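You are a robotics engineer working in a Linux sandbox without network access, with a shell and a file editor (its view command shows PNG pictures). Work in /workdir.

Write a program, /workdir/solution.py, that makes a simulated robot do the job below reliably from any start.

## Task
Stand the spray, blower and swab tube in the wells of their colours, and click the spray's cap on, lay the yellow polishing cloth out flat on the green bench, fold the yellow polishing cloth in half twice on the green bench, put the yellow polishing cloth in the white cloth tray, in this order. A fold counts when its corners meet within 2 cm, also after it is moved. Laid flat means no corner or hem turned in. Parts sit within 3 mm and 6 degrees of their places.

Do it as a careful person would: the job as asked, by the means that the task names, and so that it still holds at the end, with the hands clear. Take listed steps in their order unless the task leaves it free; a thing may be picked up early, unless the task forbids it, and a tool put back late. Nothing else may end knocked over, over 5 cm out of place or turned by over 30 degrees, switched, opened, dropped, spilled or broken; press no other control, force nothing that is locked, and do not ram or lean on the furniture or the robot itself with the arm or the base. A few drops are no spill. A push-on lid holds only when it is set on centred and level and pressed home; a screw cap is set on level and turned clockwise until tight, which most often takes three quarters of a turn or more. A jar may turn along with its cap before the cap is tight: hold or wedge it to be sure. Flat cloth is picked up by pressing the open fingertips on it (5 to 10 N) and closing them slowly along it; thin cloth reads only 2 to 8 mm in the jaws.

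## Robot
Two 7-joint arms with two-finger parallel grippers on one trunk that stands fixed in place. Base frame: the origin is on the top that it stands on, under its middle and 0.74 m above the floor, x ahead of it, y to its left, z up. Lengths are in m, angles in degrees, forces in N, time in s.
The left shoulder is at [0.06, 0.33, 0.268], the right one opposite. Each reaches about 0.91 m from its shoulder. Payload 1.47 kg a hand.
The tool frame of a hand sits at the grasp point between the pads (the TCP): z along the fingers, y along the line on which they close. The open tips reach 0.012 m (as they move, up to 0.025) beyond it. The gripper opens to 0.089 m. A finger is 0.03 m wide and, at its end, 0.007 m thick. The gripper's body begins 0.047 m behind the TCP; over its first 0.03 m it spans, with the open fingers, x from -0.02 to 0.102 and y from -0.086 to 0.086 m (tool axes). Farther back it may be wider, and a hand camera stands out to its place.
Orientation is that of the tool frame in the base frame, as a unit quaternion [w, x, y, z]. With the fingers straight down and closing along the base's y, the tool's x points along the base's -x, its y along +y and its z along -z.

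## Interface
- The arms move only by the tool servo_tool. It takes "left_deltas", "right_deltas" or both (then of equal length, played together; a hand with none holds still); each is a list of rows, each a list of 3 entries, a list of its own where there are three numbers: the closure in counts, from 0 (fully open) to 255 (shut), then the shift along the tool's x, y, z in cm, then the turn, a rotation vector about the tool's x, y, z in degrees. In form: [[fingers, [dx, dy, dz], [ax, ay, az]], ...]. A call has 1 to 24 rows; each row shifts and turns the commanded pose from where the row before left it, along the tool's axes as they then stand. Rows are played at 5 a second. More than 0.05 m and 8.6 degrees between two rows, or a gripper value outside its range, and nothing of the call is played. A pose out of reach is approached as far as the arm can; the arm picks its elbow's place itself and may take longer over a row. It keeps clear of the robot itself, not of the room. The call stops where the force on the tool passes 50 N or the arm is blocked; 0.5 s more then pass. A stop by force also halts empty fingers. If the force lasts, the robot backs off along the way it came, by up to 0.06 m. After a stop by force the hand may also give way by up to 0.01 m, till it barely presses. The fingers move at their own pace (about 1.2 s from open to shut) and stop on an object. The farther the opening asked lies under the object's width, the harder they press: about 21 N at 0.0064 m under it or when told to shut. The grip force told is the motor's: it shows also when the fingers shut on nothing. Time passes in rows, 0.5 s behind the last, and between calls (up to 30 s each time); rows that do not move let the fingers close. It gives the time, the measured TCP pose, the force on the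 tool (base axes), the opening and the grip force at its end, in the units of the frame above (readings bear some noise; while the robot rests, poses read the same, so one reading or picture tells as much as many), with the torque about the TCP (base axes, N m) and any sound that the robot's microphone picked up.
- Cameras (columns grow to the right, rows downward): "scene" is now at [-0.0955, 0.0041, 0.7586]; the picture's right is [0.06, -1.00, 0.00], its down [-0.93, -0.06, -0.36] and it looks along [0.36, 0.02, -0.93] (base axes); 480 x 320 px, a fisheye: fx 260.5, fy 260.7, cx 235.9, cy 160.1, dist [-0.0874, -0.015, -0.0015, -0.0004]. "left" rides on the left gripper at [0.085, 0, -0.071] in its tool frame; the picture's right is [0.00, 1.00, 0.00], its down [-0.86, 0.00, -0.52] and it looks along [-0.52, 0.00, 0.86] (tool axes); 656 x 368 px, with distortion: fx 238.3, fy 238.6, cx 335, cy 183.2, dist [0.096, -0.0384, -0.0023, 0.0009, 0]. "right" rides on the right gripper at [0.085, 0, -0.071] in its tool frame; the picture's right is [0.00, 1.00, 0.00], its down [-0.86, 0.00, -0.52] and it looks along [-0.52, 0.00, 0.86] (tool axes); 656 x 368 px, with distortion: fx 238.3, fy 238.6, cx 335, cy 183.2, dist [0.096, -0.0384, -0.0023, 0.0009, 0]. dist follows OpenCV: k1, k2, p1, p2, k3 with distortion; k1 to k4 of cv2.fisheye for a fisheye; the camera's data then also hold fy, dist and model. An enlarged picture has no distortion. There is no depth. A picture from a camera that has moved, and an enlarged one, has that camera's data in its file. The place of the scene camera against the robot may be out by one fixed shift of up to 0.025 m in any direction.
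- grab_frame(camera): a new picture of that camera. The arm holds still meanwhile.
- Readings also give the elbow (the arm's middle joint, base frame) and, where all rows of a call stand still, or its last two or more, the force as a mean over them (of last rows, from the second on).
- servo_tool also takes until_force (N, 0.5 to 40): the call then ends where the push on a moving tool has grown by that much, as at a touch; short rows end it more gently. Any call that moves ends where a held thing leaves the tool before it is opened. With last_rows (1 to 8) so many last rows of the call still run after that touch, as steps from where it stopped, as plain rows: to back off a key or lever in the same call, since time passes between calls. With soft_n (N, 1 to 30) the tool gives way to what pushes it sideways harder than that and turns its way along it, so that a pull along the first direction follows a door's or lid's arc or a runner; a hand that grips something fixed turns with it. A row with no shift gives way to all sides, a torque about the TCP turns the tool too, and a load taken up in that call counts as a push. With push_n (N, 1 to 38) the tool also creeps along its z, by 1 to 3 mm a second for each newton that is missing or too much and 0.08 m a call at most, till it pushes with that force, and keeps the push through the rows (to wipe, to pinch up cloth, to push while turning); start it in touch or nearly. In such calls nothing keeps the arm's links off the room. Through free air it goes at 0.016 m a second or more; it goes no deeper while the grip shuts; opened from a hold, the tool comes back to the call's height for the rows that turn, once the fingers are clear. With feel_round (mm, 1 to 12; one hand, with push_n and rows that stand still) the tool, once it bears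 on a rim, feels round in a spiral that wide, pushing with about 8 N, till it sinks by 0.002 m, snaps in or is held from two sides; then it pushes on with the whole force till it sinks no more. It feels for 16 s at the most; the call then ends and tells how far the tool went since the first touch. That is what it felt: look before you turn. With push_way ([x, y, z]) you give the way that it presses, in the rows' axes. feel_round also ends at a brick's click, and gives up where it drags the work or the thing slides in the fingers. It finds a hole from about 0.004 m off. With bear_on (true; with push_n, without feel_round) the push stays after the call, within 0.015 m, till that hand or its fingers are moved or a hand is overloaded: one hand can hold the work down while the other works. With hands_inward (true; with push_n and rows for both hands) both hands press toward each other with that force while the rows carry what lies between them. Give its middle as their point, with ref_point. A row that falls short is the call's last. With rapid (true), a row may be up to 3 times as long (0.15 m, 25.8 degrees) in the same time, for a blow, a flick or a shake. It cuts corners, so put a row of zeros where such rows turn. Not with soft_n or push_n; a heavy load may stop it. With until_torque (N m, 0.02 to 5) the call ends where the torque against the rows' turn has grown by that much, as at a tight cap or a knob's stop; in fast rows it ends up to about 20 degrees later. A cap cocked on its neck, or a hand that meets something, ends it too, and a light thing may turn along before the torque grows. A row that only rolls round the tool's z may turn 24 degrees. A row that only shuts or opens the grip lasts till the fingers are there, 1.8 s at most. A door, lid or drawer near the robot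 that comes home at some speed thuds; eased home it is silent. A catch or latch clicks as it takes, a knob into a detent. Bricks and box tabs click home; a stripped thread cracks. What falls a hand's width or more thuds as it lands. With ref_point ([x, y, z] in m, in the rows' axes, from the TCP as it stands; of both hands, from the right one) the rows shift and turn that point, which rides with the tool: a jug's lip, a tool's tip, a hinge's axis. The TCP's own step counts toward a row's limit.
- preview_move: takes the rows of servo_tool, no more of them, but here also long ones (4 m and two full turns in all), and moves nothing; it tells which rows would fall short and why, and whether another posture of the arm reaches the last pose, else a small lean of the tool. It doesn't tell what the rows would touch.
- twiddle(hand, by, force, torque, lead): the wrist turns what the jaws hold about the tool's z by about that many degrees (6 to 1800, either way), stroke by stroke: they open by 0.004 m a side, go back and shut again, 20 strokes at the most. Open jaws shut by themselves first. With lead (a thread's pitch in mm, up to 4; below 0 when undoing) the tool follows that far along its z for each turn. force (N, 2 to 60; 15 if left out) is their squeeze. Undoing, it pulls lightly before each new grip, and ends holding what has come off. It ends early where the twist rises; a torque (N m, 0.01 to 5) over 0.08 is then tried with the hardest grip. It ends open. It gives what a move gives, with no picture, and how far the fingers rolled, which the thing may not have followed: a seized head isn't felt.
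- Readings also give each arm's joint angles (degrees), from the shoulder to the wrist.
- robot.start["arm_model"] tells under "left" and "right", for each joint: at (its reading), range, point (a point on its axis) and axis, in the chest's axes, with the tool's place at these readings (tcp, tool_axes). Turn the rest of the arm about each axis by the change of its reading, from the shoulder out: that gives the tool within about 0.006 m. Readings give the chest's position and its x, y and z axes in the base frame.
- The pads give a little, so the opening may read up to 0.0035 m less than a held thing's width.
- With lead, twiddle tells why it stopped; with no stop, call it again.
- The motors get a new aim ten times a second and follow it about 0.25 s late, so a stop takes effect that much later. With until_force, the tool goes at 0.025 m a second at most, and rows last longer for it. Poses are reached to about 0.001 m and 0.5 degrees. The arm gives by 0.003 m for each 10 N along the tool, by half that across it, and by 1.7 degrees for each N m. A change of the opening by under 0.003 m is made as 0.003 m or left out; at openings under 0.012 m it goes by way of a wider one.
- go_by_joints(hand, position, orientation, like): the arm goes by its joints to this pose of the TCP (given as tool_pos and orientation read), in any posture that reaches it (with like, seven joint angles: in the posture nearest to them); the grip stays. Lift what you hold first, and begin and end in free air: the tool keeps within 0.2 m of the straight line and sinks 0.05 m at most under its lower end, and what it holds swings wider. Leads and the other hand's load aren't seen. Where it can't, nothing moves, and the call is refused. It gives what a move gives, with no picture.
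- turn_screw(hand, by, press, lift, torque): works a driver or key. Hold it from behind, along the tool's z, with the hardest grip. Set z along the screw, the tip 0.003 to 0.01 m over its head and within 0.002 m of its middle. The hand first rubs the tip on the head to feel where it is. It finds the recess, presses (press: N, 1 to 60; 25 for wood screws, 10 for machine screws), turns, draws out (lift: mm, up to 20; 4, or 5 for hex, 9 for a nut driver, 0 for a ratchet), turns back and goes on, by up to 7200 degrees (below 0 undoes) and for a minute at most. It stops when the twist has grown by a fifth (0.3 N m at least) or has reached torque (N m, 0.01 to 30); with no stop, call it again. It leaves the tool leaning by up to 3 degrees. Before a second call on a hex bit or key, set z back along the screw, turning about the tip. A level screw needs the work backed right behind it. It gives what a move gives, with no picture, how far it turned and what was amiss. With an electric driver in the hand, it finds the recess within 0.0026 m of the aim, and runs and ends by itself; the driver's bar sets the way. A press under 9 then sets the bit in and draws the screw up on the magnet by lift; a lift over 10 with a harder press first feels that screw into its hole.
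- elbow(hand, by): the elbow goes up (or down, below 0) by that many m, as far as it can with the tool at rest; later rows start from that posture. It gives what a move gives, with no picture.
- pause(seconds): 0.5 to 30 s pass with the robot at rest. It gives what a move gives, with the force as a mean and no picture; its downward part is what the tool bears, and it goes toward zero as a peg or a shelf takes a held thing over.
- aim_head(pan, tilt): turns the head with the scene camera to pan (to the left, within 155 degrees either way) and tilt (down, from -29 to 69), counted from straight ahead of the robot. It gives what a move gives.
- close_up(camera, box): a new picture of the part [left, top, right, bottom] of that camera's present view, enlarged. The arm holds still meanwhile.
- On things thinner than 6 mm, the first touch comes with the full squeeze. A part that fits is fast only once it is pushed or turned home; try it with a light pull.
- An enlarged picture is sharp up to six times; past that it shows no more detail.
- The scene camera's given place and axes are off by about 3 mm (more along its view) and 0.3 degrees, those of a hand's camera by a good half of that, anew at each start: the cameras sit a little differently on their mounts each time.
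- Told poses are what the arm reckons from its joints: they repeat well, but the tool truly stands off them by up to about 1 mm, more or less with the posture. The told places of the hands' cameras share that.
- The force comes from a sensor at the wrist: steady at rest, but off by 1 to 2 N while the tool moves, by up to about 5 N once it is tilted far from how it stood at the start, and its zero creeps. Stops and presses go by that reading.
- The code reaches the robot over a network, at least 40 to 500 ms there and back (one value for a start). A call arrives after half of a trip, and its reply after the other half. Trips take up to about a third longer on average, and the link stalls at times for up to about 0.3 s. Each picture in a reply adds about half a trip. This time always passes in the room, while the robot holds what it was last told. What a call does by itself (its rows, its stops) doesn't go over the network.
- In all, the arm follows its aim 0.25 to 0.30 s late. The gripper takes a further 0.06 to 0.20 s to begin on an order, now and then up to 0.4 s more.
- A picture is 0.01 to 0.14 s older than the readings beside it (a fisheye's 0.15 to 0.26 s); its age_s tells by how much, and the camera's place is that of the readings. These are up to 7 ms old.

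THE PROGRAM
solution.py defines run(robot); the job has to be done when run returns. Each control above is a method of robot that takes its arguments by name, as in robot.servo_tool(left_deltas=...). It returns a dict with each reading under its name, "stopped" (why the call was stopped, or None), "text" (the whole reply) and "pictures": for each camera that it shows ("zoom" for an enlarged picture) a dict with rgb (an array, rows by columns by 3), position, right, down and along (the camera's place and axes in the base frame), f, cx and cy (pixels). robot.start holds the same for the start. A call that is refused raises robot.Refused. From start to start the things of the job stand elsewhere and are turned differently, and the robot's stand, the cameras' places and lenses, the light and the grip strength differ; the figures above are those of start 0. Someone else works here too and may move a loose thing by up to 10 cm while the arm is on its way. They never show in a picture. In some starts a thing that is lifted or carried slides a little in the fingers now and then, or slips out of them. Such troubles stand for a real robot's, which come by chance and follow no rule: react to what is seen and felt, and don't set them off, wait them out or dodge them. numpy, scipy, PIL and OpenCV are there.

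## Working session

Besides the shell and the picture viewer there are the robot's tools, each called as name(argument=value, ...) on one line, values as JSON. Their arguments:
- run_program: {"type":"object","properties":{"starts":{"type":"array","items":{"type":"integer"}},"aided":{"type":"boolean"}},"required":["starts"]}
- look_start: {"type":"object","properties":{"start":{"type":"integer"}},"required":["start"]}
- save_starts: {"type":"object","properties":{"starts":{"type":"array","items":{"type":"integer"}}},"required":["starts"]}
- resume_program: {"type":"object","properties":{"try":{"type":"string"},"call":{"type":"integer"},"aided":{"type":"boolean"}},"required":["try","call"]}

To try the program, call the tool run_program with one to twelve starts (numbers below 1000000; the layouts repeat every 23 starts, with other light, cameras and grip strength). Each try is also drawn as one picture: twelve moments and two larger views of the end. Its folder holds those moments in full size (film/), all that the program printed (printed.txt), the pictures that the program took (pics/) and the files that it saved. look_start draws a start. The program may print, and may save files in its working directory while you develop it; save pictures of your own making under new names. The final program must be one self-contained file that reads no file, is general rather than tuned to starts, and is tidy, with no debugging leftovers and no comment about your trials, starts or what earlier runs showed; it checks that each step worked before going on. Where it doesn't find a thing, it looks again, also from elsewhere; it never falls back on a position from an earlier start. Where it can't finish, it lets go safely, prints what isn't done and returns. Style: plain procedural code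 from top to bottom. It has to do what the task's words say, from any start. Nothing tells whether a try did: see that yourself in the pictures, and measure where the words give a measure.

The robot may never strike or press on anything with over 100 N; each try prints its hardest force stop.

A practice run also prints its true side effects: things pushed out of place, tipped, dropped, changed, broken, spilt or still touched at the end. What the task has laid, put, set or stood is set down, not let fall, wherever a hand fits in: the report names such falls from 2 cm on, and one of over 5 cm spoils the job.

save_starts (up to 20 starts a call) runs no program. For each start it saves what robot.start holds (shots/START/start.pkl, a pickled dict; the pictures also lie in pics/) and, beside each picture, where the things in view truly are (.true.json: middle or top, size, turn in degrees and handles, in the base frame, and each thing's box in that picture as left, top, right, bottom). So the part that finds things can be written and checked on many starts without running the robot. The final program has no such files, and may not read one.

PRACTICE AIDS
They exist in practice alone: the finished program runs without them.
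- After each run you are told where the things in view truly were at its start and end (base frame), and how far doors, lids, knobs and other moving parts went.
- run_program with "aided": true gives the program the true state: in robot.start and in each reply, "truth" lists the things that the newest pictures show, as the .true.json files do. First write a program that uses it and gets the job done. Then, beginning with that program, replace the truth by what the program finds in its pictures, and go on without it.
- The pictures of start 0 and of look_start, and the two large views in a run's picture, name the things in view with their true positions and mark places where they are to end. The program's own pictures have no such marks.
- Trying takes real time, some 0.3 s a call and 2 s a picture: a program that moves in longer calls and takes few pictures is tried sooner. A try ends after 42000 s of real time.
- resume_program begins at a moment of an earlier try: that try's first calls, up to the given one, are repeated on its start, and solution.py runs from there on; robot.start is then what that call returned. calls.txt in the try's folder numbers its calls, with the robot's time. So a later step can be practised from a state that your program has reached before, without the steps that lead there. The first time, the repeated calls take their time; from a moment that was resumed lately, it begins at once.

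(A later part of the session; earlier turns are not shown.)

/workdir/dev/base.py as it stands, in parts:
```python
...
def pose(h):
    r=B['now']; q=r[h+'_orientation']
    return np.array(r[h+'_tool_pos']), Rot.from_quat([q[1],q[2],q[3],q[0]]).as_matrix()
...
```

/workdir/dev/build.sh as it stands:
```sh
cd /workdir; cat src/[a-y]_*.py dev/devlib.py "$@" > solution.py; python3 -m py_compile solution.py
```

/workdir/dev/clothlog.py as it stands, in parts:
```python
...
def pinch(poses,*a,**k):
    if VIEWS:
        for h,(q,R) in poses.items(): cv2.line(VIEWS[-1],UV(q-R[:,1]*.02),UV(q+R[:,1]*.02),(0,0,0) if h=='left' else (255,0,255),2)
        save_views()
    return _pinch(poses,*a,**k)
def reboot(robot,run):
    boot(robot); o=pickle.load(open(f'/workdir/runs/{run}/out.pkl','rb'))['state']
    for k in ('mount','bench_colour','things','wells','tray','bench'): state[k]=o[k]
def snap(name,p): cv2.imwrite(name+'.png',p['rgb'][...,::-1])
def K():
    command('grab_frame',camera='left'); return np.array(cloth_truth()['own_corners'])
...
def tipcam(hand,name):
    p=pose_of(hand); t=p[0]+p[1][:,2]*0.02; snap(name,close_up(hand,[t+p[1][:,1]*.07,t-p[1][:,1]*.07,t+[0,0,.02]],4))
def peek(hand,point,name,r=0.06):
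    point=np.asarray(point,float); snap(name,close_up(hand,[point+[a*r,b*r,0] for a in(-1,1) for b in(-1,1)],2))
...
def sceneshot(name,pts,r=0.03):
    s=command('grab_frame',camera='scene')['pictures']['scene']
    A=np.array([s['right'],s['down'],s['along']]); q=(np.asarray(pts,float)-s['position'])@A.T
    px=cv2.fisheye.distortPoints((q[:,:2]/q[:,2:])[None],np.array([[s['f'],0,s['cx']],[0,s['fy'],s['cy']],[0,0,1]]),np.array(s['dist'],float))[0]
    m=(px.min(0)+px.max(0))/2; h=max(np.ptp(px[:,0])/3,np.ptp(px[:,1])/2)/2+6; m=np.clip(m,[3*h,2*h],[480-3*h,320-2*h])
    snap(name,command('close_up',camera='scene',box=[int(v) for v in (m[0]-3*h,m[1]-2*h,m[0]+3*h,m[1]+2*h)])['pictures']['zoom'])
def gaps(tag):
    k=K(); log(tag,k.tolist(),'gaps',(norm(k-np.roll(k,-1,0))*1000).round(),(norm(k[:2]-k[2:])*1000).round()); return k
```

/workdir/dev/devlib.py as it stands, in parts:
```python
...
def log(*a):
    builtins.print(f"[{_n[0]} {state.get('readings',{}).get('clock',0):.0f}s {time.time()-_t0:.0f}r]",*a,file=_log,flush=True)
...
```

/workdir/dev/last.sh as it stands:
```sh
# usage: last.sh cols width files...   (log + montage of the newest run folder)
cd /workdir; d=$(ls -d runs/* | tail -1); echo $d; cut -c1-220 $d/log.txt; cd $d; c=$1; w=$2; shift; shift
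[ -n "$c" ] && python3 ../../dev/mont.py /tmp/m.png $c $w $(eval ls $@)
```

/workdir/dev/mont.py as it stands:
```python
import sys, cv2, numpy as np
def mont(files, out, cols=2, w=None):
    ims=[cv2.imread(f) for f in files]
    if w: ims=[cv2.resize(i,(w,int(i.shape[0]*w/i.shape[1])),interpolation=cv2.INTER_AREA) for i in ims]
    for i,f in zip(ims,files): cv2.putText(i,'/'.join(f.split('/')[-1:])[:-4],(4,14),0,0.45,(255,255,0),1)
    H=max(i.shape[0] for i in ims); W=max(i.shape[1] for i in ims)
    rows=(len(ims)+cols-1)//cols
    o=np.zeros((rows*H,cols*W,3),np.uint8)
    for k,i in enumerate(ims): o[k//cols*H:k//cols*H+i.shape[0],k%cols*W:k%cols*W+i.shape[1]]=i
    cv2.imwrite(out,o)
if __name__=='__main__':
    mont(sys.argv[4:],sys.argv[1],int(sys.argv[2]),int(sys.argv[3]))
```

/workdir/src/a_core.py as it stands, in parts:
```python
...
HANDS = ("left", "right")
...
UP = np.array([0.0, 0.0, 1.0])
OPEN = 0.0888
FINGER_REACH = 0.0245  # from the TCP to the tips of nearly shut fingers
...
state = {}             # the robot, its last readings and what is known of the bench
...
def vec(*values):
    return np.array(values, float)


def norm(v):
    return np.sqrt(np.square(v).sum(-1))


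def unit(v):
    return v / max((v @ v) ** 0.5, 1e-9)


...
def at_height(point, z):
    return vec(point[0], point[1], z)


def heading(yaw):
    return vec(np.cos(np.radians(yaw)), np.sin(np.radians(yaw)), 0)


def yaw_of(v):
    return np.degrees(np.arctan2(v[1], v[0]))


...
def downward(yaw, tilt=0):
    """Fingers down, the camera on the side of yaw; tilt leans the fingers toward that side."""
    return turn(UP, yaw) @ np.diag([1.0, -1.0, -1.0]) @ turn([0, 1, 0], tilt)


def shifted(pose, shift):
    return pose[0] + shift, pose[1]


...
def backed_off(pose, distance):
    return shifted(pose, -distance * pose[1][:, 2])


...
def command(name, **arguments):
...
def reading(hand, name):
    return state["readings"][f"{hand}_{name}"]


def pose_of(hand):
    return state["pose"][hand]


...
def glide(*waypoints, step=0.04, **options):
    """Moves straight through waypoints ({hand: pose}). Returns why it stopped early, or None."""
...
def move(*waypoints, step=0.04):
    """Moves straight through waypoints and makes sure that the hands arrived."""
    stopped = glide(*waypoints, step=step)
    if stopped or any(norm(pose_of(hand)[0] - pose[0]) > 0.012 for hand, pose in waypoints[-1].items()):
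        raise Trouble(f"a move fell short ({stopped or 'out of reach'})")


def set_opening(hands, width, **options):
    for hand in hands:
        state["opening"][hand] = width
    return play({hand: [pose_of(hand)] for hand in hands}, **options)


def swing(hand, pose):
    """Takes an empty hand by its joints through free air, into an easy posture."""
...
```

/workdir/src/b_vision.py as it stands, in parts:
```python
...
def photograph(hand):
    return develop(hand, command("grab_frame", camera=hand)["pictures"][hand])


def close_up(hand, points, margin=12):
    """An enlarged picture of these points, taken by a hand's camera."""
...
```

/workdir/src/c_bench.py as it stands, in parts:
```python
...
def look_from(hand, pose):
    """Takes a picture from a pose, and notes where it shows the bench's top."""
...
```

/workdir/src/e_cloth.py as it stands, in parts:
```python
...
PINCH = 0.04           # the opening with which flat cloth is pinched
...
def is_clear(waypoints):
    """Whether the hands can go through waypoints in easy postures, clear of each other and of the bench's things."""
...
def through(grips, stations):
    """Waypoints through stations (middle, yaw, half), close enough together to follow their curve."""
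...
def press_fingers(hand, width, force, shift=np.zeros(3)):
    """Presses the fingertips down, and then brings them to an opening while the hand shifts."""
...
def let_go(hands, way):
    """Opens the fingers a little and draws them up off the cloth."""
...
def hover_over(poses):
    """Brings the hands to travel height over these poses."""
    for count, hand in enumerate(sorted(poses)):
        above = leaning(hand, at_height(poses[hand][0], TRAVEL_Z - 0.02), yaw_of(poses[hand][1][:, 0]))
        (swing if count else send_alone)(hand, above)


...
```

```bash
cd /workdir; sh dev/last.sh 4 460 '[a-h].png'
```

```text
runs/033_start6
[5 209s 39r] w 0.0032
[6 209s 43r] pinched [[0.418, -0.037, 0.001], [0.412, -0.032, 0.004], [0.402, 0.323, 0.009], [0.405, 0.317, 0.008]] gaps [  8. 355.   7. 354.] [360. 349.]
[12 220s 144r] hung [[0.459, 0.224, 0.012], [0.453, 0.219, 0.016], [0.45, 0.231, 0.011], [0.467, 0.239, 0.012]] gaps [ 9. 13. 19. 17.] [11. 25.]
[18 225s 192r] swept [[0.455, 0.234, 0.001], [0.452, 0.226, 0.001], [0.452, 0.255, 0.001], [0.468, 0.249, 0.001]] gaps [ 9. 29. 17. 20.] [21. 28.]
[24 234s 250r] fold 2 [[0.444, 0.203, 0.001], [0.448, 0.177, 0.001], [0.431, 0.209, 0.001], [0.446, 0.205, 0.001]] gaps [26. 36. 16.  3.] [14. 28.]
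```

View /tmp/m.png

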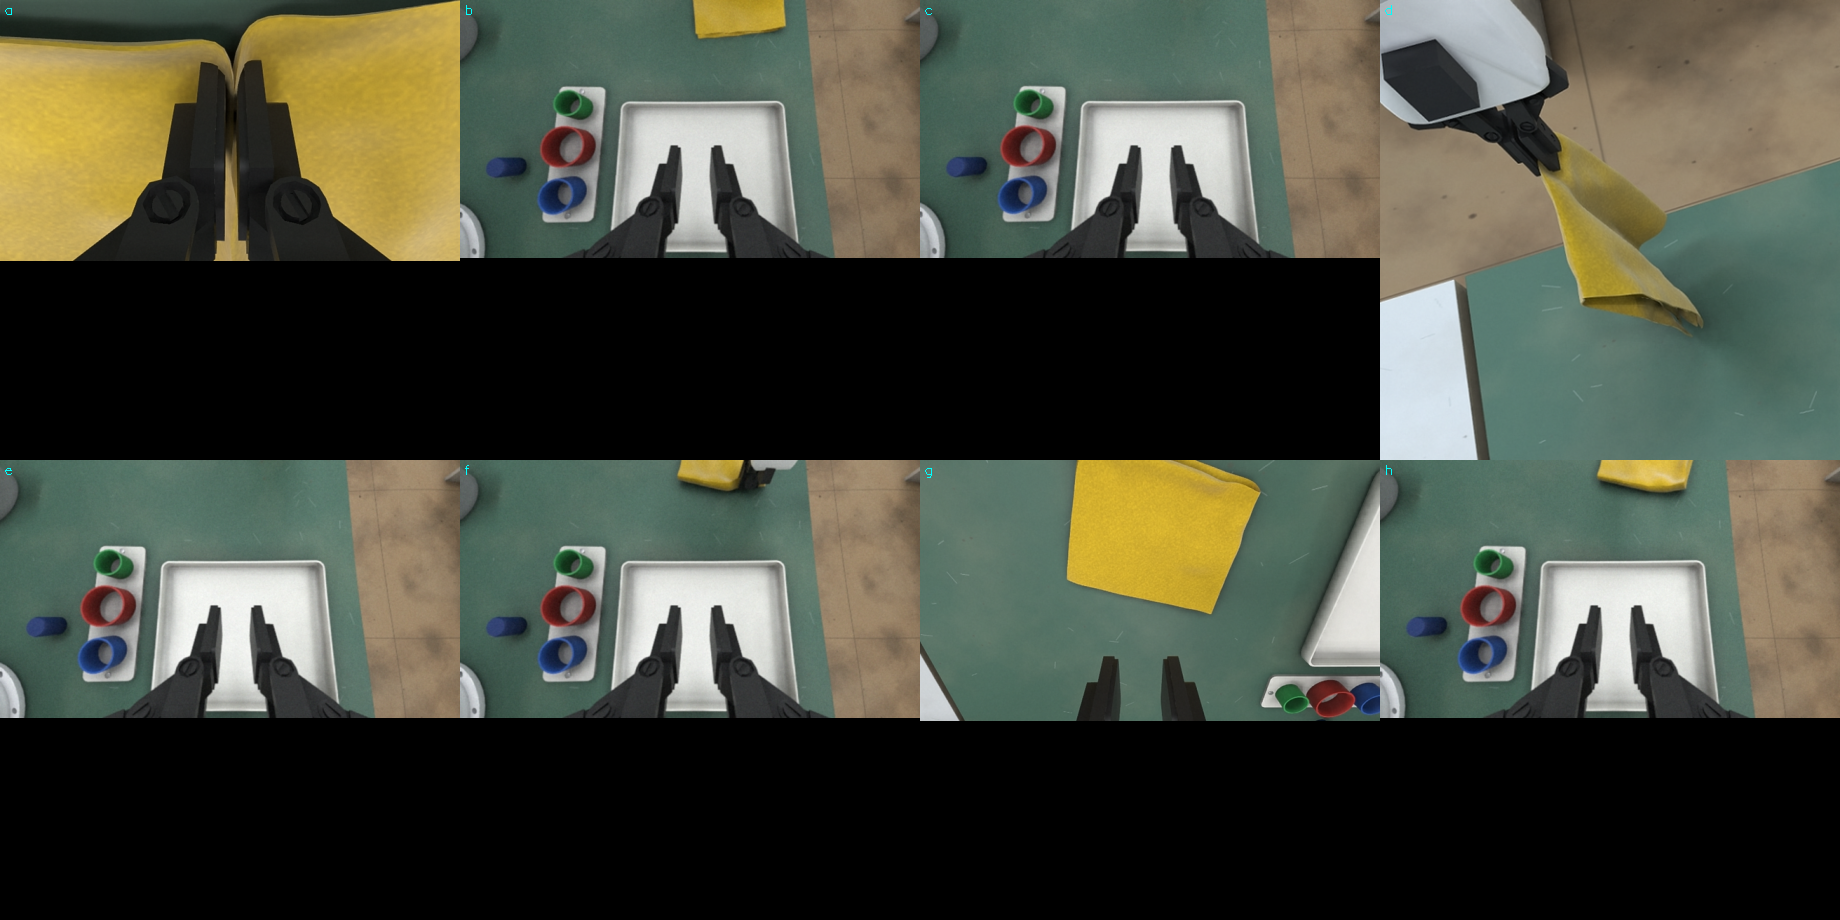

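```bash
cd /workdir
cat >> dev/clothlog.py <<'EOF'
def both(hands,widths,force,still=3):
    d={h+'_deltas':[[int(round(255*(1-state['opening'][h]/OPEN))),[0,0,0],[0,0,0]]]*still+[[int(round(255*(1-w/OPEN))),[0,0,0],[0,0,0]] for w in widths] for h in hands}
    for h in hands: state['opening'][h]=widths[-1]
    return command('servo_tool',**d,push_n=force)
def topshot(name,pts,hand='left'):
    c=np.mean(pts,0); look_from(hand,(vec(min(c[0]+.1,.56),c[1],0.3),downward(0,10)))
    snap(name,close_up(hand,pts,25))
EOF
cat > dev/e19.py <<'EOF'
def run(robot):
    reboot(robot,'028_start1')
    k=K(); D=0.035
    poses={}
    for h,i in (('right',1),('left',2)):
        b=unit(unit(at_height(k[i-1]-k[i],0))+unit(at_height(k[(i+1)%4]-k[i],0)))
        poses[h]=(at_height(k[i]+D*b,FINGER_REACH+0.003),downward(yaw_of(-b)))
    hover_over(poses); pinch(poses,1); gaps('pinched')
    grips={'right':(-1,-135),'left':(1,-45)}
    mid=(poses['left'][0]+poses['right'][0])/2; half=norm(poses['left'][0]-poses['right'][0])/2-0.002; y=mid[1]; X=0.5
    S=lambda s,z:(vec(X+s,y,z),90,half)
    log('clear',is_clear(through(grips,[S(.06,.1),S(.06,.28),S(-.03,.235),S(-.19,.11)])))
    glide(*through(grips,[(at_height(mid,0.02),90,half),S(.05,.15),S(.06,.28)]),step=0.03); gaps('hung'); sceneshot('a',[vec(X+.06,y+s*.2,z) for s in(-1,1) for z in (0,.3)])
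    glide(*through(grips,[S(.06,.28),S(.04,.26),S(-.08,.21),S(-.19,.11)]),step=0.025); gaps('bottom'); sceneshot('b',[vec(X-d,y+s*.2,z) for s in(-1,1) for z in (0,.15) for d in (0,.2)])
    glide(*through(grips,[S(-.19,.11),S(-.12,.11),S(-.08,.09)]),step=0.02); k=gaps('arc')
    for h in HANDS: snap('c'+h,photograph(h))
    goal={h:(at_height(k[i]+D*-poses[h][1][:,0],FINGER_REACH+0.004),poses[h][1]) for h,i in (('right',0),('left',3))}
    glide({h:shifted(p,vec(-.012,0,.04)) for h,p in goal.items()},{h:shifted(p,vec(0,0,.012)) for h,p in goal.items()},goal,step=0.012); gaps('down')
    for h in HANDS: tipcam(h,'d'+h)
    for h in HANDS: press_fingers(h,PINCH,4,1e-6*UP)
    gaps('opened')
    glide({h:shifted(p,vec(0,0,.06)) for h,p in goal.items()},step=0.015); k=gaps('free')
    for h,i in (('right',0),('left',3)): peek(h,k[i],'e'+h,0.05)
    topshot('f',list(k)+[k[0]-[.15,0,0],k[3]-[.15,0,0]])
EOF
sh dev/build.sh dev/clothlog.py dev/e19.py
```

```text
(no output)
```

resume_program(try="028_start1", call=61, aided=true)

```text
start 1: the program ran to its end; ended at 200 s after 37 calls; force stops 0; side effects: none; picture: runs/034_start1/film.png
truly, at the start (base frame, m): cleaner spray middle [0.275, -0.362, 0.055], turned 29.0 degrees; dust blower middle [0.118, -0.224, 0.063], turned -90.0 degrees; swab tube middle [0.587, -0.326, 0.045], turned -157.0 degrees; spray cap middle [0.51, -0.358, 0.015], turned -42.0 degrees; yellow polishing cloth middle [0.262, 0.199, 0.02], its own corners [[0.325, 0.157, 0.001], [0.372, 0.218, 0.014], [0.195, 0.275, 0.001], [0.24, 0.071, 0.003]], 23% lying open; green bench top [0.21, 0.05, 0.0], turned 90.0 degrees; white cloth tray top [0.43, -0.17, 0.004], turned 90.0 degrees; white cloth tray middle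 [0.43, -0.17, 0.013], turned 90.0 degrees
truly, at the end (base frame, m): cleaner spray middle [0.275, -0.362, 0.055], turned 29.0 degrees; dust blower middle [0.118, -0.224, 0.063], turned -90.0 degrees; swab tube middle [0.587, -0.326, 0.045], turned -157.0 degrees; spray cap middle [0.51, -0.358, 0.015], turned -42.0 degrees; yellow polishing cloth middle [0.407, 0.184, 0.005], its own corners [[0.498, 0.019, 0.001], [0.496, 0.023, 0.015], [0.415, 0.359, 0.003], [0.436, 0.368, 0.001]], 45% lying open; green bench top [0.21, 0.05, 0.0], turned 90.0 degrees; white cloth tray top [0.43, -0.17, 0.004], turned 90.0 degrees; white cloth tray middle [0.43, -0.17, 0.013], turned 90.0 degrees
```

```bash
cd /workdir; sh dev/last.sh 3 500 '[a-f].png [a-f][lr]*.png'
```

```text
runs/034_start1
[6 156s 31r] pinched right 0.0088 0.0278
[7 163s 84r] pinched left 0.0032 0.0261
[8 163s 87r] pinched [[0.317, -0.008, 0.001], [0.588, 0.011, 0.013], [0.602, 0.351, 0.001], [0.336, 0.368, 0.007]] gaps [272. 340. 267. 377.] [458. 437.]
[8 163s 87r] clear True
[10 166s 118r] hung [[0.541, 0.02, 0.015], [0.575, 0.01, 0.284], [0.579, 0.358, 0.252], [0.513, 0.382, 0.073]] gaps [271. 349. 192. 368.] [415. 432.]
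[14 171s 156r] bottom [[0.494, 0.022, 0.001], [0.326, 0.01, 0.121], [0.325, 0.356, 0.084], [0.418, 0.379, 0.002]] gaps [207. 348. 126. 365.] [383. 398.]
[18 175s 184r] arc [[0.496, 0.02, 0.001], [0.436, 0.009, 0.101], [0.439, 0.357, 0.066], [0.42, 0.38, 0.002]] gaps [117. 350.  71. 368.] [348. 384.]
[22 178s 214r] down [[0.497, 0.019, 0.001], [0.489, 0.029, 0.016], [0.402, 0.37, 0.002], [0.422, 0.38, 0.001]] gaps [ 20. 352.  22. 369.] [364. 358.]
[27 186s 266r] opened [[0.497, 0.02, 0.006], [0.487, 0.028, 0.021], [0.415, 0.357, 0.002], [0.435, 0.367, 0.001]] gaps [ 20. 337.  22. 353.] [347. 344.]
[29 189s 274r] free [[0.498, 0.019, 0.001], [0.496, 0.023, 0.015], [0.415, 0.359, 0.003], [0.436, 0.368, 0.001]] gaps [ 15. 346.  23. 354.] [350. 350.]
```

View /tmp/m.png

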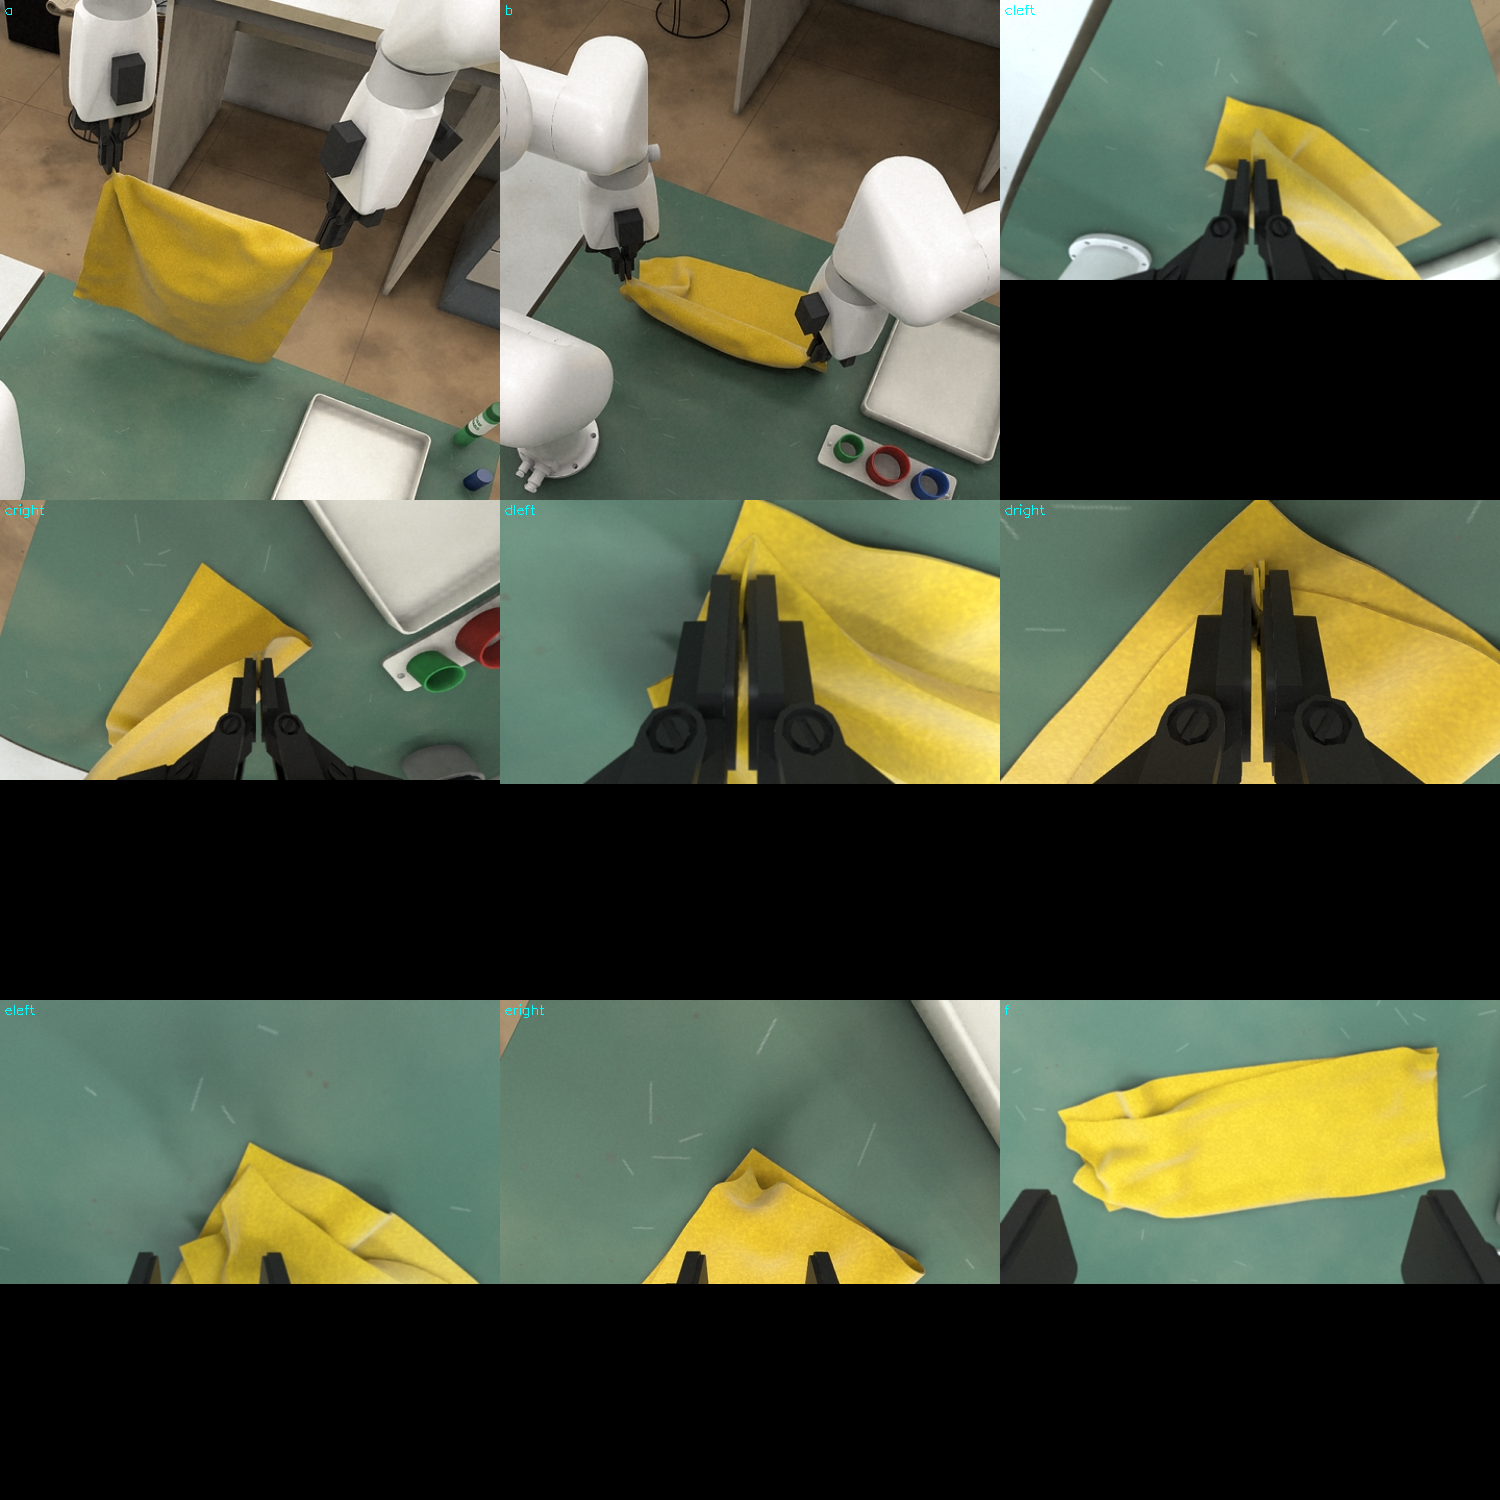

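```bash
cd /workdir; cat > dev/e19.py <<'EOF'
def run(robot):
    reboot(robot,'028_start1')
    k=K(); D=0.035
    poses={}
    for h,i in (('right',1),('left',2)):
        b=unit(unit(at_height(k[i-1]-k[i],0))+unit(at_height(k[(i+1)%4]-k[i],0)))
        poses[h]=(at_height(k[i]+D*b,FINGER_REACH+0.0042),downward(yaw_of(-b)))
    hover_over(poses)
    for h in HANDS: state['opening'][h]=PINCH
    move({hand: shifted(pose, 0.045 * UP) for hand, pose in poses.items()}, step=0.03)
    glide({hand: shifted(pose, 0.012 * UP) for hand, pose in poses.items()}, poses, step=0.008)
    for h in poses:
        tipcam(h,'a'+h); press_fingers(h,0,7); log(state['readings']['text'].replace('\n','; ')[:1500].split('left joints')[0][-900:]); gaps('p'); tipcam(h,'b'+h)
    grips={'right':(-1,-135),'left':(1,-45)}
    mid=(poses['left'][0]+poses['right'][0])/2; half=norm(poses['left'][0]-poses['right'][0])/2-0.002; y=mid[1]; X=0.5
    S=lambda s,z:(vec(X+s,y,z),90,half)
    glide(*through(grips,[(at_height(mid,0.02),90,half),S(.05,.15)]),step=0.03); gaps('half');  sceneshot('c',[vec(X-d,y+s*.2,z) for s in(-1,1) for z in (0,.15) for d in (-.06,.15)]); snap('cleft',photograph('left'))
    glide(*through(grips,[S(.05,.15),S(.06,.28)]),step=0.03); gaps('hung'); command('pause',seconds=2); gaps('later'); sceneshot('d',[vec(X+.06,y+s*.2,z) for s in(-1,1) for z in (0,.3)]); snap('dleft',photograph('left')); snap('dright',photograph('right'))
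EOF
sh dev/build.sh dev/clothlog.py dev/e19.py
```

```text
(no output)
```

resume_program(try="028_start1", call=61, aided=true)

```text
start 1: the program ran to its end; ended at 179 s after 26 calls; force stops 0; side effects: polishing cloth is still touched; picture: runs/035_start1/film.png
truly, at the start (base frame, m): cleaner spray middle [0.275, -0.362, 0.055], turned 29.0 degrees; dust blower middle [0.118, -0.224, 0.063], turned -90.0 degrees; swab tube middle [0.587, -0.326, 0.045], turned -157.0 degrees; spray cap middle [0.51, -0.358, 0.015], turned -42.0 degrees; yellow polishing cloth middle [0.262, 0.199, 0.02], its own corners [[0.325, 0.157, 0.001], [0.372, 0.218, 0.014], [0.195, 0.275, 0.001], [0.24, 0.071, 0.003]], 23% lying open; green bench top [0.21, 0.05, 0.0], turned 90.0 degrees; white cloth tray top [0.43, -0.17, 0.004], turned 90.0 degrees; white cloth tray middle [0.43, -0.17, 0.013], turned 90.0 degrees
truly, at the end (base frame, m): cleaner spray middle [0.275, -0.362, 0.055], turned 29.0 degrees; dust blower middle [0.118, -0.224, 0.063], turned -90.0 degrees; swab tube middle [0.587, -0.326, 0.045], turned -157.0 degrees; spray cap middle [0.51, -0.358, 0.015], turned -42.0 degrees; yellow polishing cloth middle [0.541, 0.181, 0.176], its own corners [[0.57, 0.016, 0.028], [0.585, 0.015, 0.27], [0.58, 0.357, 0.264], [0.527, 0.376, 0.071]], 20% lying open; green bench top [0.21, 0.05, 0.0], turned 90.0 degrees; white cloth tray top [0.43, -0.17, 0.004], turned 90.0 degrees; white cloth tray middle [0.43, -0.17, 0.013], turned 90.0 degrees
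```

```bash
cd /workdir; sh dev/last.sh 3 500 '[ab][lr]*.png [cd][lr]*.png [cd].png'; grep clock $(ls -d runs/* | tail -1)/log.txt | cut -c200-1000
```

```text
runs/035_start1
[7 160s 56r] 4; left_tool_pos: [0.567, 0.3441, 0.0293]; left_orientation: [0.0, 0.927, 0.375, 0.002]; left_wrist_force: [-0.3, 0.0, -0.1]; left_mean force: [-0.24, 0.07, -0.05]; left_torque: [-0.02, -0.04, -0.01]; left_w
[8 160s 58r] p [[0.317, -0.008, 0.001], [0.596, 0.013, 0.001], [0.608, 0.352, 0.001], [0.316, 0.367, 0.007]] gaps [280. 339. 292. 375.] [463. 451.]
[11 168s 109r] clock: 167.8; left_tool_pos: [0.5684, 0.3434, 0.0261]; left_orientation: [0.001, 0.926, 0.378, 0.003]; left_wrist_force: [-1.5, -1.2, 7.0]; left_mean force: [-1.22, -0.85, 6.58]; left_torque: [-0.05, 0.01,
[12 168s 111r] p [[0.317, -0.007, 0.001], [0.596, 0.013, 0.001], [0.599, 0.356, 0.001], [0.331, 0.369, 0.007]] gaps [280. 343. 268. 376.] [460. 444.]
[15 170s 140r] half [[0.37, 0.004, 0.001], [0.572, 0.014, 0.133], [0.568, 0.358, 0.13], [0.393, 0.377, 0.005]] gaps [242. 344. 216. 374.] [426. 424.]
[20 174s 181r] hung [[0.544, 0.01, 0.028], [0.585, 0.015, 0.27], [0.581, 0.357, 0.264], [0.498, 0.364, 0.071]] gaps [245. 342. 210. 360.] [421. 411.]
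[22 177s 208r] later [[0.568, 0.015, 0.028], [0.585, 0.015, 0.27], [0.58, 0.357, 0.264], [0.521, 0.375, 0.071]] gaps [243. 342. 203. 366.] [416. 416.]
torque: [-0.05, 0.01, -0.04]; left_width: 0.0029; left_finger_force: 11.2; left_joint angles: [-1.4, 25.3, -0.1, 120.1, 0.0, 34.1, 42.9]; left_elbow: [0.2329, 0.3341, 0.5101]; right_tool_pos: [0.567, 0.0255, 0.0268]; right_orientation: [-0.006, 0.921, -0.39, 0.004]; right_wrist_force: [0.6, 1.5, 6.9]; right_mean force: [0.64, 1.6, 6.95]; right_torque: [-0.08, 0.04, -0.01]; right_width: 0.0035; right_finger_force: 11.6; right_joint angles: [35.0, 42.4, 0.1, 90.5, -0.1, 46.3, 81.0]; right_elbow: [0.2541, -0.194, 0.449]; 
```

View /tmp/m.png

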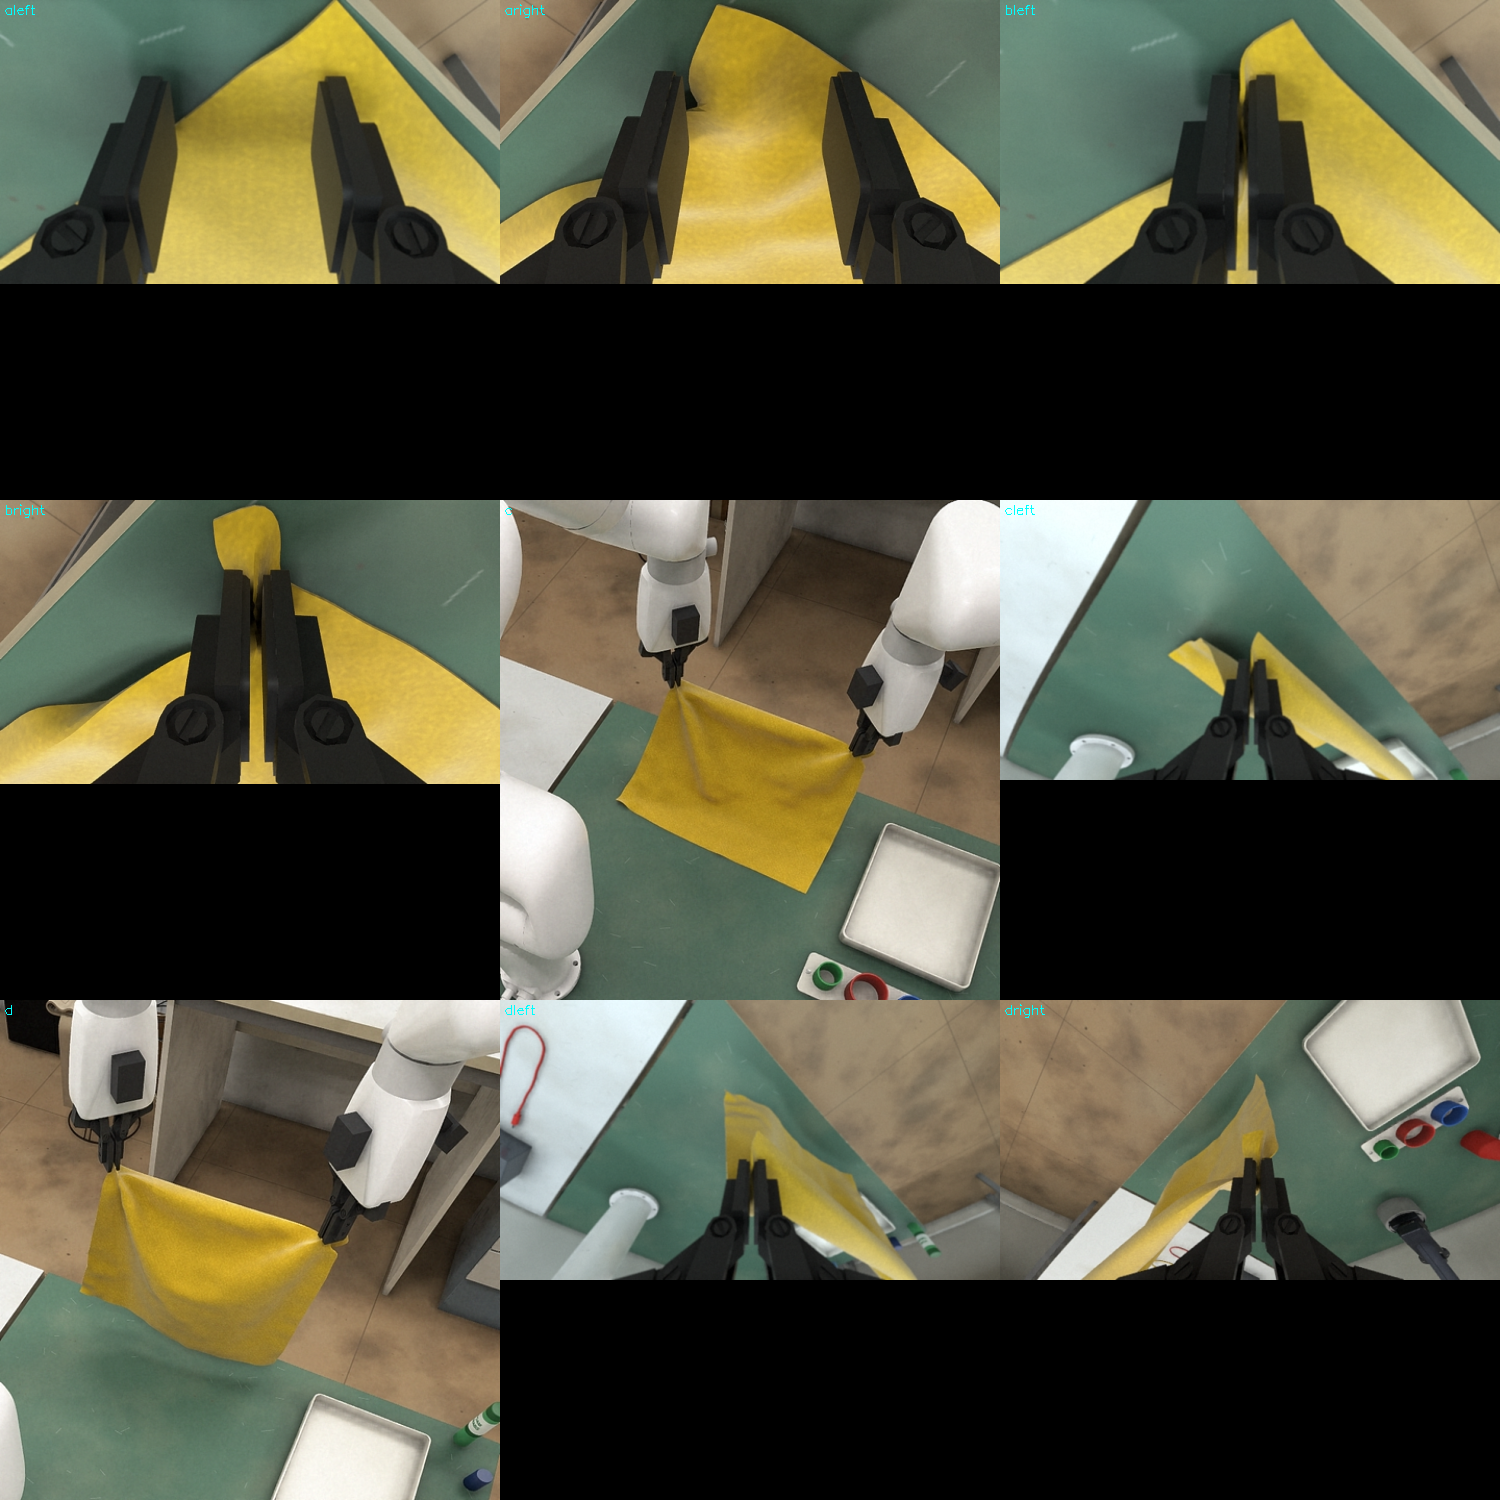

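```bash
cd /workdir
cat > dev/e18.py <<'EOF'
OFF=0.04; W=0.04
def run(robot):
    reboot(robot,'028_start6')
    k=K(); c=at_height(k.mean(0)+[0.072,0,0],0); hand='left'; drop=0.187
    spot=c+[OFF,0,0]; pose=(at_height(spot,FINGER_REACH+0.005),downward(0))
    state['opening'][hand]=W
    hover_over({hand:pose}); move({hand:shifted(pose,0.02*UP)}); glide({hand:pose},step=0.006)
    press_fingers(hand,0,6); log('w',reading(hand,'width')); gaps('pinched')
    move({hand:shifted(pose,0.08*UP)},step=0.02)
    def shot(n):
        k=gaps(n+str(pose_of(hand)[0].round(3))); t=pose_of(hand)[0]; sceneshot(n,list(k)+[t,t-[.12,0,.05]])
    move({hand:shifted(pose,0.21*UP+[0,0.1,0])},step=0.02); shot('a')
    hang=drop-0.022; end=spot+[0,-0.13,0]
    P=lambda b,z:{hand:(end+[0,b,z+FINGER_REACH],pose[1])}
    glide(P(hang+.1,hang+.035),P(hang+.08,hang+.02),P(hang+.0,hang-.02),step=0.025); shot('b')
    glide(P(.13,.07),step=0.025); shot('c')
    glide(P(.09,.03),step=0.025); shot('d')
    glide(P(.03,.012),step=0.025); shot('e')
    glide(P(0,.008),step=0.025); shot('f')
    let_go([hand],heading(-90)); shot('g'); topshot('h',[K()[0]+[a,b,0] for a in (-.01,.16) for b in (0.02,-.21)])
EOF
sh dev/build.sh dev/clothlog.py dev/e18.py
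```

```text
(no output)
```

resume_program(try="028_start6", call=76, aided=true)

```text
start 6: the program ran to its end; ended at 248 s after 45 calls; force stops 0; side effects: none; picture: runs/036_start6/film.png
truly, at the start (base frame, m): dust blower middle [0.415, -0.375, 0.063], turned 36.0 degrees; swab tube middle [0.543, -0.376, 0.045], turned 139.0 degrees; spray cap middle [0.154, -0.214, 0.015], turned -44.0 degrees; yellow polishing cloth middle [0.298, 0.138, 0.019], its own corners [[0.346, 0.118, 0.001], [0.392, 0.181, 0.006], [0.191, 0.151, 0.003], [0.254, 0.013, 0.001]], 25% lying open; green bench top [0.21, 0.0, 0.0], turned 90.0 degrees; white cloth tray top [0.43, -0.22, 0.004], turned 90.0 degrees; white cloth tray middle [0.43, -0.22, 0.013], turned 90.0 degrees
truly, at the end (base frame, m): cleaner spray middle [0.263, -0.387, 0.055], turned 149.0 degrees; dust blower middle [0.415, -0.375, 0.063], turned 36.0 degrees; swab tube middle [0.543, -0.376, 0.045], turned 139.0 degrees; spray cap middle [0.154, -0.214, 0.015], turned -44.0 degrees; yellow polishing cloth middle [0.493, 0.086, 0.008], its own corners [[0.441, 0.185, 0.001], [0.435, 0.159, 0.001], [0.431, 0.192, 0.001], [0.454, 0.194, 0.004]], 24% lying open; green bench top [0.21, 0.0, 0.0], turned 90.0 degrees; white cloth tray top [0.43, -0.22, 0.004], turned 90.0 degrees; white cloth tray middle [0.43, -0.22, 0.013], turned 90.0 degrees
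```

```bash
cd /workdir; sh dev/last.sh 4 420 '[a-h].png'
```

```text
runs/036_start6
[5 209s 34r] w 0.0032
[6 209s 38r] pinched [[0.418, -0.037, 0.001], [0.412, -0.032, 0.004], [0.402, 0.323, 0.009], [0.405, 0.317, 0.008]] gaps [  8. 355.   7. 354.] [360. 349.]
[9 215s 77r] a[0.505 0.246 0.24 ] [[0.463, 0.232, 0.02], [0.452, 0.22, 0.027], [0.457, 0.242, 0.019], [0.465, 0.254, 0.022]] gaps [18. 24. 15. 22.] [12. 37.]
[13 219s 103r] b[0.505 0.18  0.169] [[0.442, 0.264, 0.001], [0.443, 0.237, 0.001], [0.432, 0.286, 0.001], [0.453, 0.278, 0.003]] gaps [27. 50. 23. 18.] [24. 42.]
[17 222s 123r] c[0.506 0.146 0.095] [[0.442, 0.265, 0.001], [0.443, 0.237, 0.001], [0.433, 0.286, 0.001], [0.454, 0.278, 0.001]] gaps [28. 50. 22. 18.] [23. 42.]
[21 226s 145r] d[0.505 0.106 0.054] [[0.443, 0.26, 0.001], [0.443, 0.233, 0.001], [0.435, 0.28, 0.001], [0.456, 0.273, 0.002]] gaps [27. 48. 22. 18.] [22. 42.]
[25 229s 167r] e[0.505 0.046 0.037] [[0.442, 0.216, 0.001], [0.437, 0.19, 0.001], [0.432, 0.226, 0.001], [0.455, 0.225, 0.001]] gaps [26. 36. 23. 16.] [14. 39.]
[29 232s 194r] f[0.505 0.015 0.033] [[0.439, 0.186, 0.001], [0.435, 0.16, 0.001], [0.429, 0.195, 0.001], [0.452, 0.194, 0.001]] gaps [26. 36. 23. 15.] [13. 38.]
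[35 239s 228r] g[0.504 0.006 0.234] [[0.441, 0.185, 0.001], [0.435, 0.159, 0.001], [0.431, 0.192, 0.001], [0.454, 0.194, 0.004]] gaps [27. 33. 23. 16.] [12. 40.]
```

View /tmp/m.png

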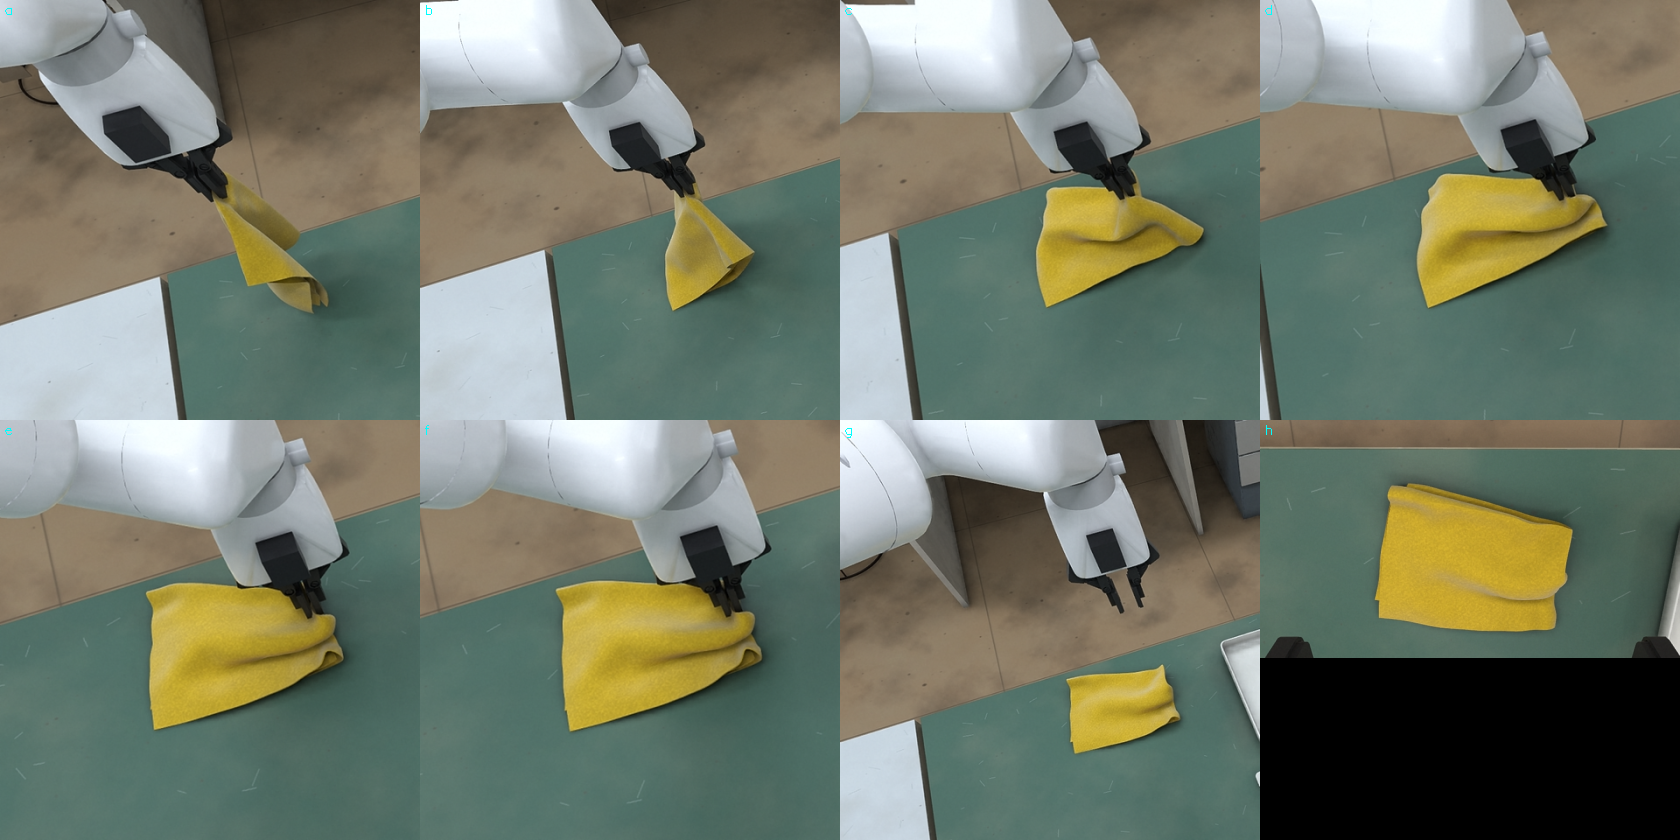

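```bash
cd /workdir
cat >> dev/clothlog.py <<'EOF'
def tip_pose(tips,yaw,tilt=0):
    R=downward(yaw,tilt); return np.asarray(tips,float)-FINGER_REACH*R[:,2]+UP*0.015*abs(np.sin(np.radians(tilt))),R
def shot(n,hands=HANDS):
    k=gaps(n); sceneshot(n,list(k)+[pose_of(h)[0] for h in hands])
EOF
cat > dev/e18.py <<'EOF'
def run(robot):
    reboot(robot,'028_start6')
    k=K(); c=at_height(k.mean(0),0); drop=0.187; T=-22
    far=c+[0.143-0.022,0,0]; near=c+[0.016,0,0]
    pose=tip_pose(far+0.005*UP,0)
    state['opening']['left']=0.044
    hover_over({'left':pose}); move({'left':shifted(pose,0.02*UP)}); glide({'left':pose},step=0.006)
    press_fingers('left',0,6); log('w',reading('left','width')); gaps('pinched')
    move({'left':tip_pose(far+0.03*UP,0,T)},step=0.01); shot('a',['left'])
    state['opening']['right']=0.07
    swing('right',tip_pose(near+[-.08,0,.2],180,T)); move({'right':tip_pose(near+[-.025,0,.06],180,T)}); snap('b',photograph('right'))
    log(glide({'right':tip_pose(near+0.003*UP,180,T)},step=0.01),pose_of('right')[0]); snap('c',photograph('right'))
    set_opening(['right'],0); log('w',reading('right','width')); shot('d'); snap('d2',photograph('right'))
    P=lambda y,z:{'left':tip_pose(far+[0,y,z],0,T),'right':tip_pose(near+[0,y,z],180,T)}
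    log(glide(P(0,.04),P(0.1,.2),step=0.02)); shot('e')
    hang=drop-0.025; e=-0.13
    log(glide(P(e+hang+.1,hang+.02),P(e+hang+.08,hang+.005),P(e+hang-.02,hang-.04),step=0.025)); shot('f')
    log(glide(P(e+.045,.035),P(e,.005),step=0.025)); shot('g')
    set_opening(HANDS,0.025); glide(P(e-.005,.06),step=0.015); glide({h:backed_off(pose_of(h),0.12) for h in HANDS})
    k=gaps('end'); topshot('h',[k[0]+[a,b,0] for a in (-.01,.16) for b in (0.02,-.21)])
EOF
sh dev/build.sh dev/clothlog.py dev/e18.py
```

```text
(no output)
```

resume_program(try="028_start6", call=76, aided=true)

```text
start 6: the program ran to its end; ended at 264 s after 42 calls; force stops 0; side effects: none; picture: runs/037_start6/film.png
truly, at the start (base frame, m): dust blower middle [0.415, -0.375, 0.063], turned 36.0 degrees; swab tube middle [0.543, -0.376, 0.045], turned 139.0 degrees; spray cap middle [0.154, -0.214, 0.015], turned -44.0 degrees; yellow polishing cloth middle [0.298, 0.138, 0.019], its own corners [[0.346, 0.118, 0.001], [0.392, 0.181, 0.006], [0.191, 0.151, 0.003], [0.254, 0.013, 0.001]], 25% lying open; green bench top [0.21, 0.0, 0.0], turned 90.0 degrees; white cloth tray top [0.43, -0.22, 0.004], turned 90.0 degrees; white cloth tray middle [0.43, -0.22, 0.013], turned 90.0 degrees
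truly, at the end (base frame, m): cleaner spray middle [0.263, -0.387, 0.055], turned 149.0 degrees; dust blower middle [0.415, -0.375, 0.063], turned 36.0 degrees; swab tube middle [0.543, -0.376, 0.045], turned 139.0 degrees; spray cap middle [0.154, -0.214, 0.015], turned -44.0 degrees; yellow polishing cloth middle [0.463, 0.088, 0.006], its own corners [[0.392, 0.182, 0.001], [0.382, 0.145, 0.002], [0.382, 0.17, 0.003], [0.398, 0.183, 0.009]], 26% lying open; green bench top [0.21, 0.0, 0.0], turned 90.0 degrees; white cloth tray top [0.43, -0.22, 0.004], turned 90.0 degrees; white cloth tray middle [0.43, -0.22, 0.013], turned 90.0 degrees
```

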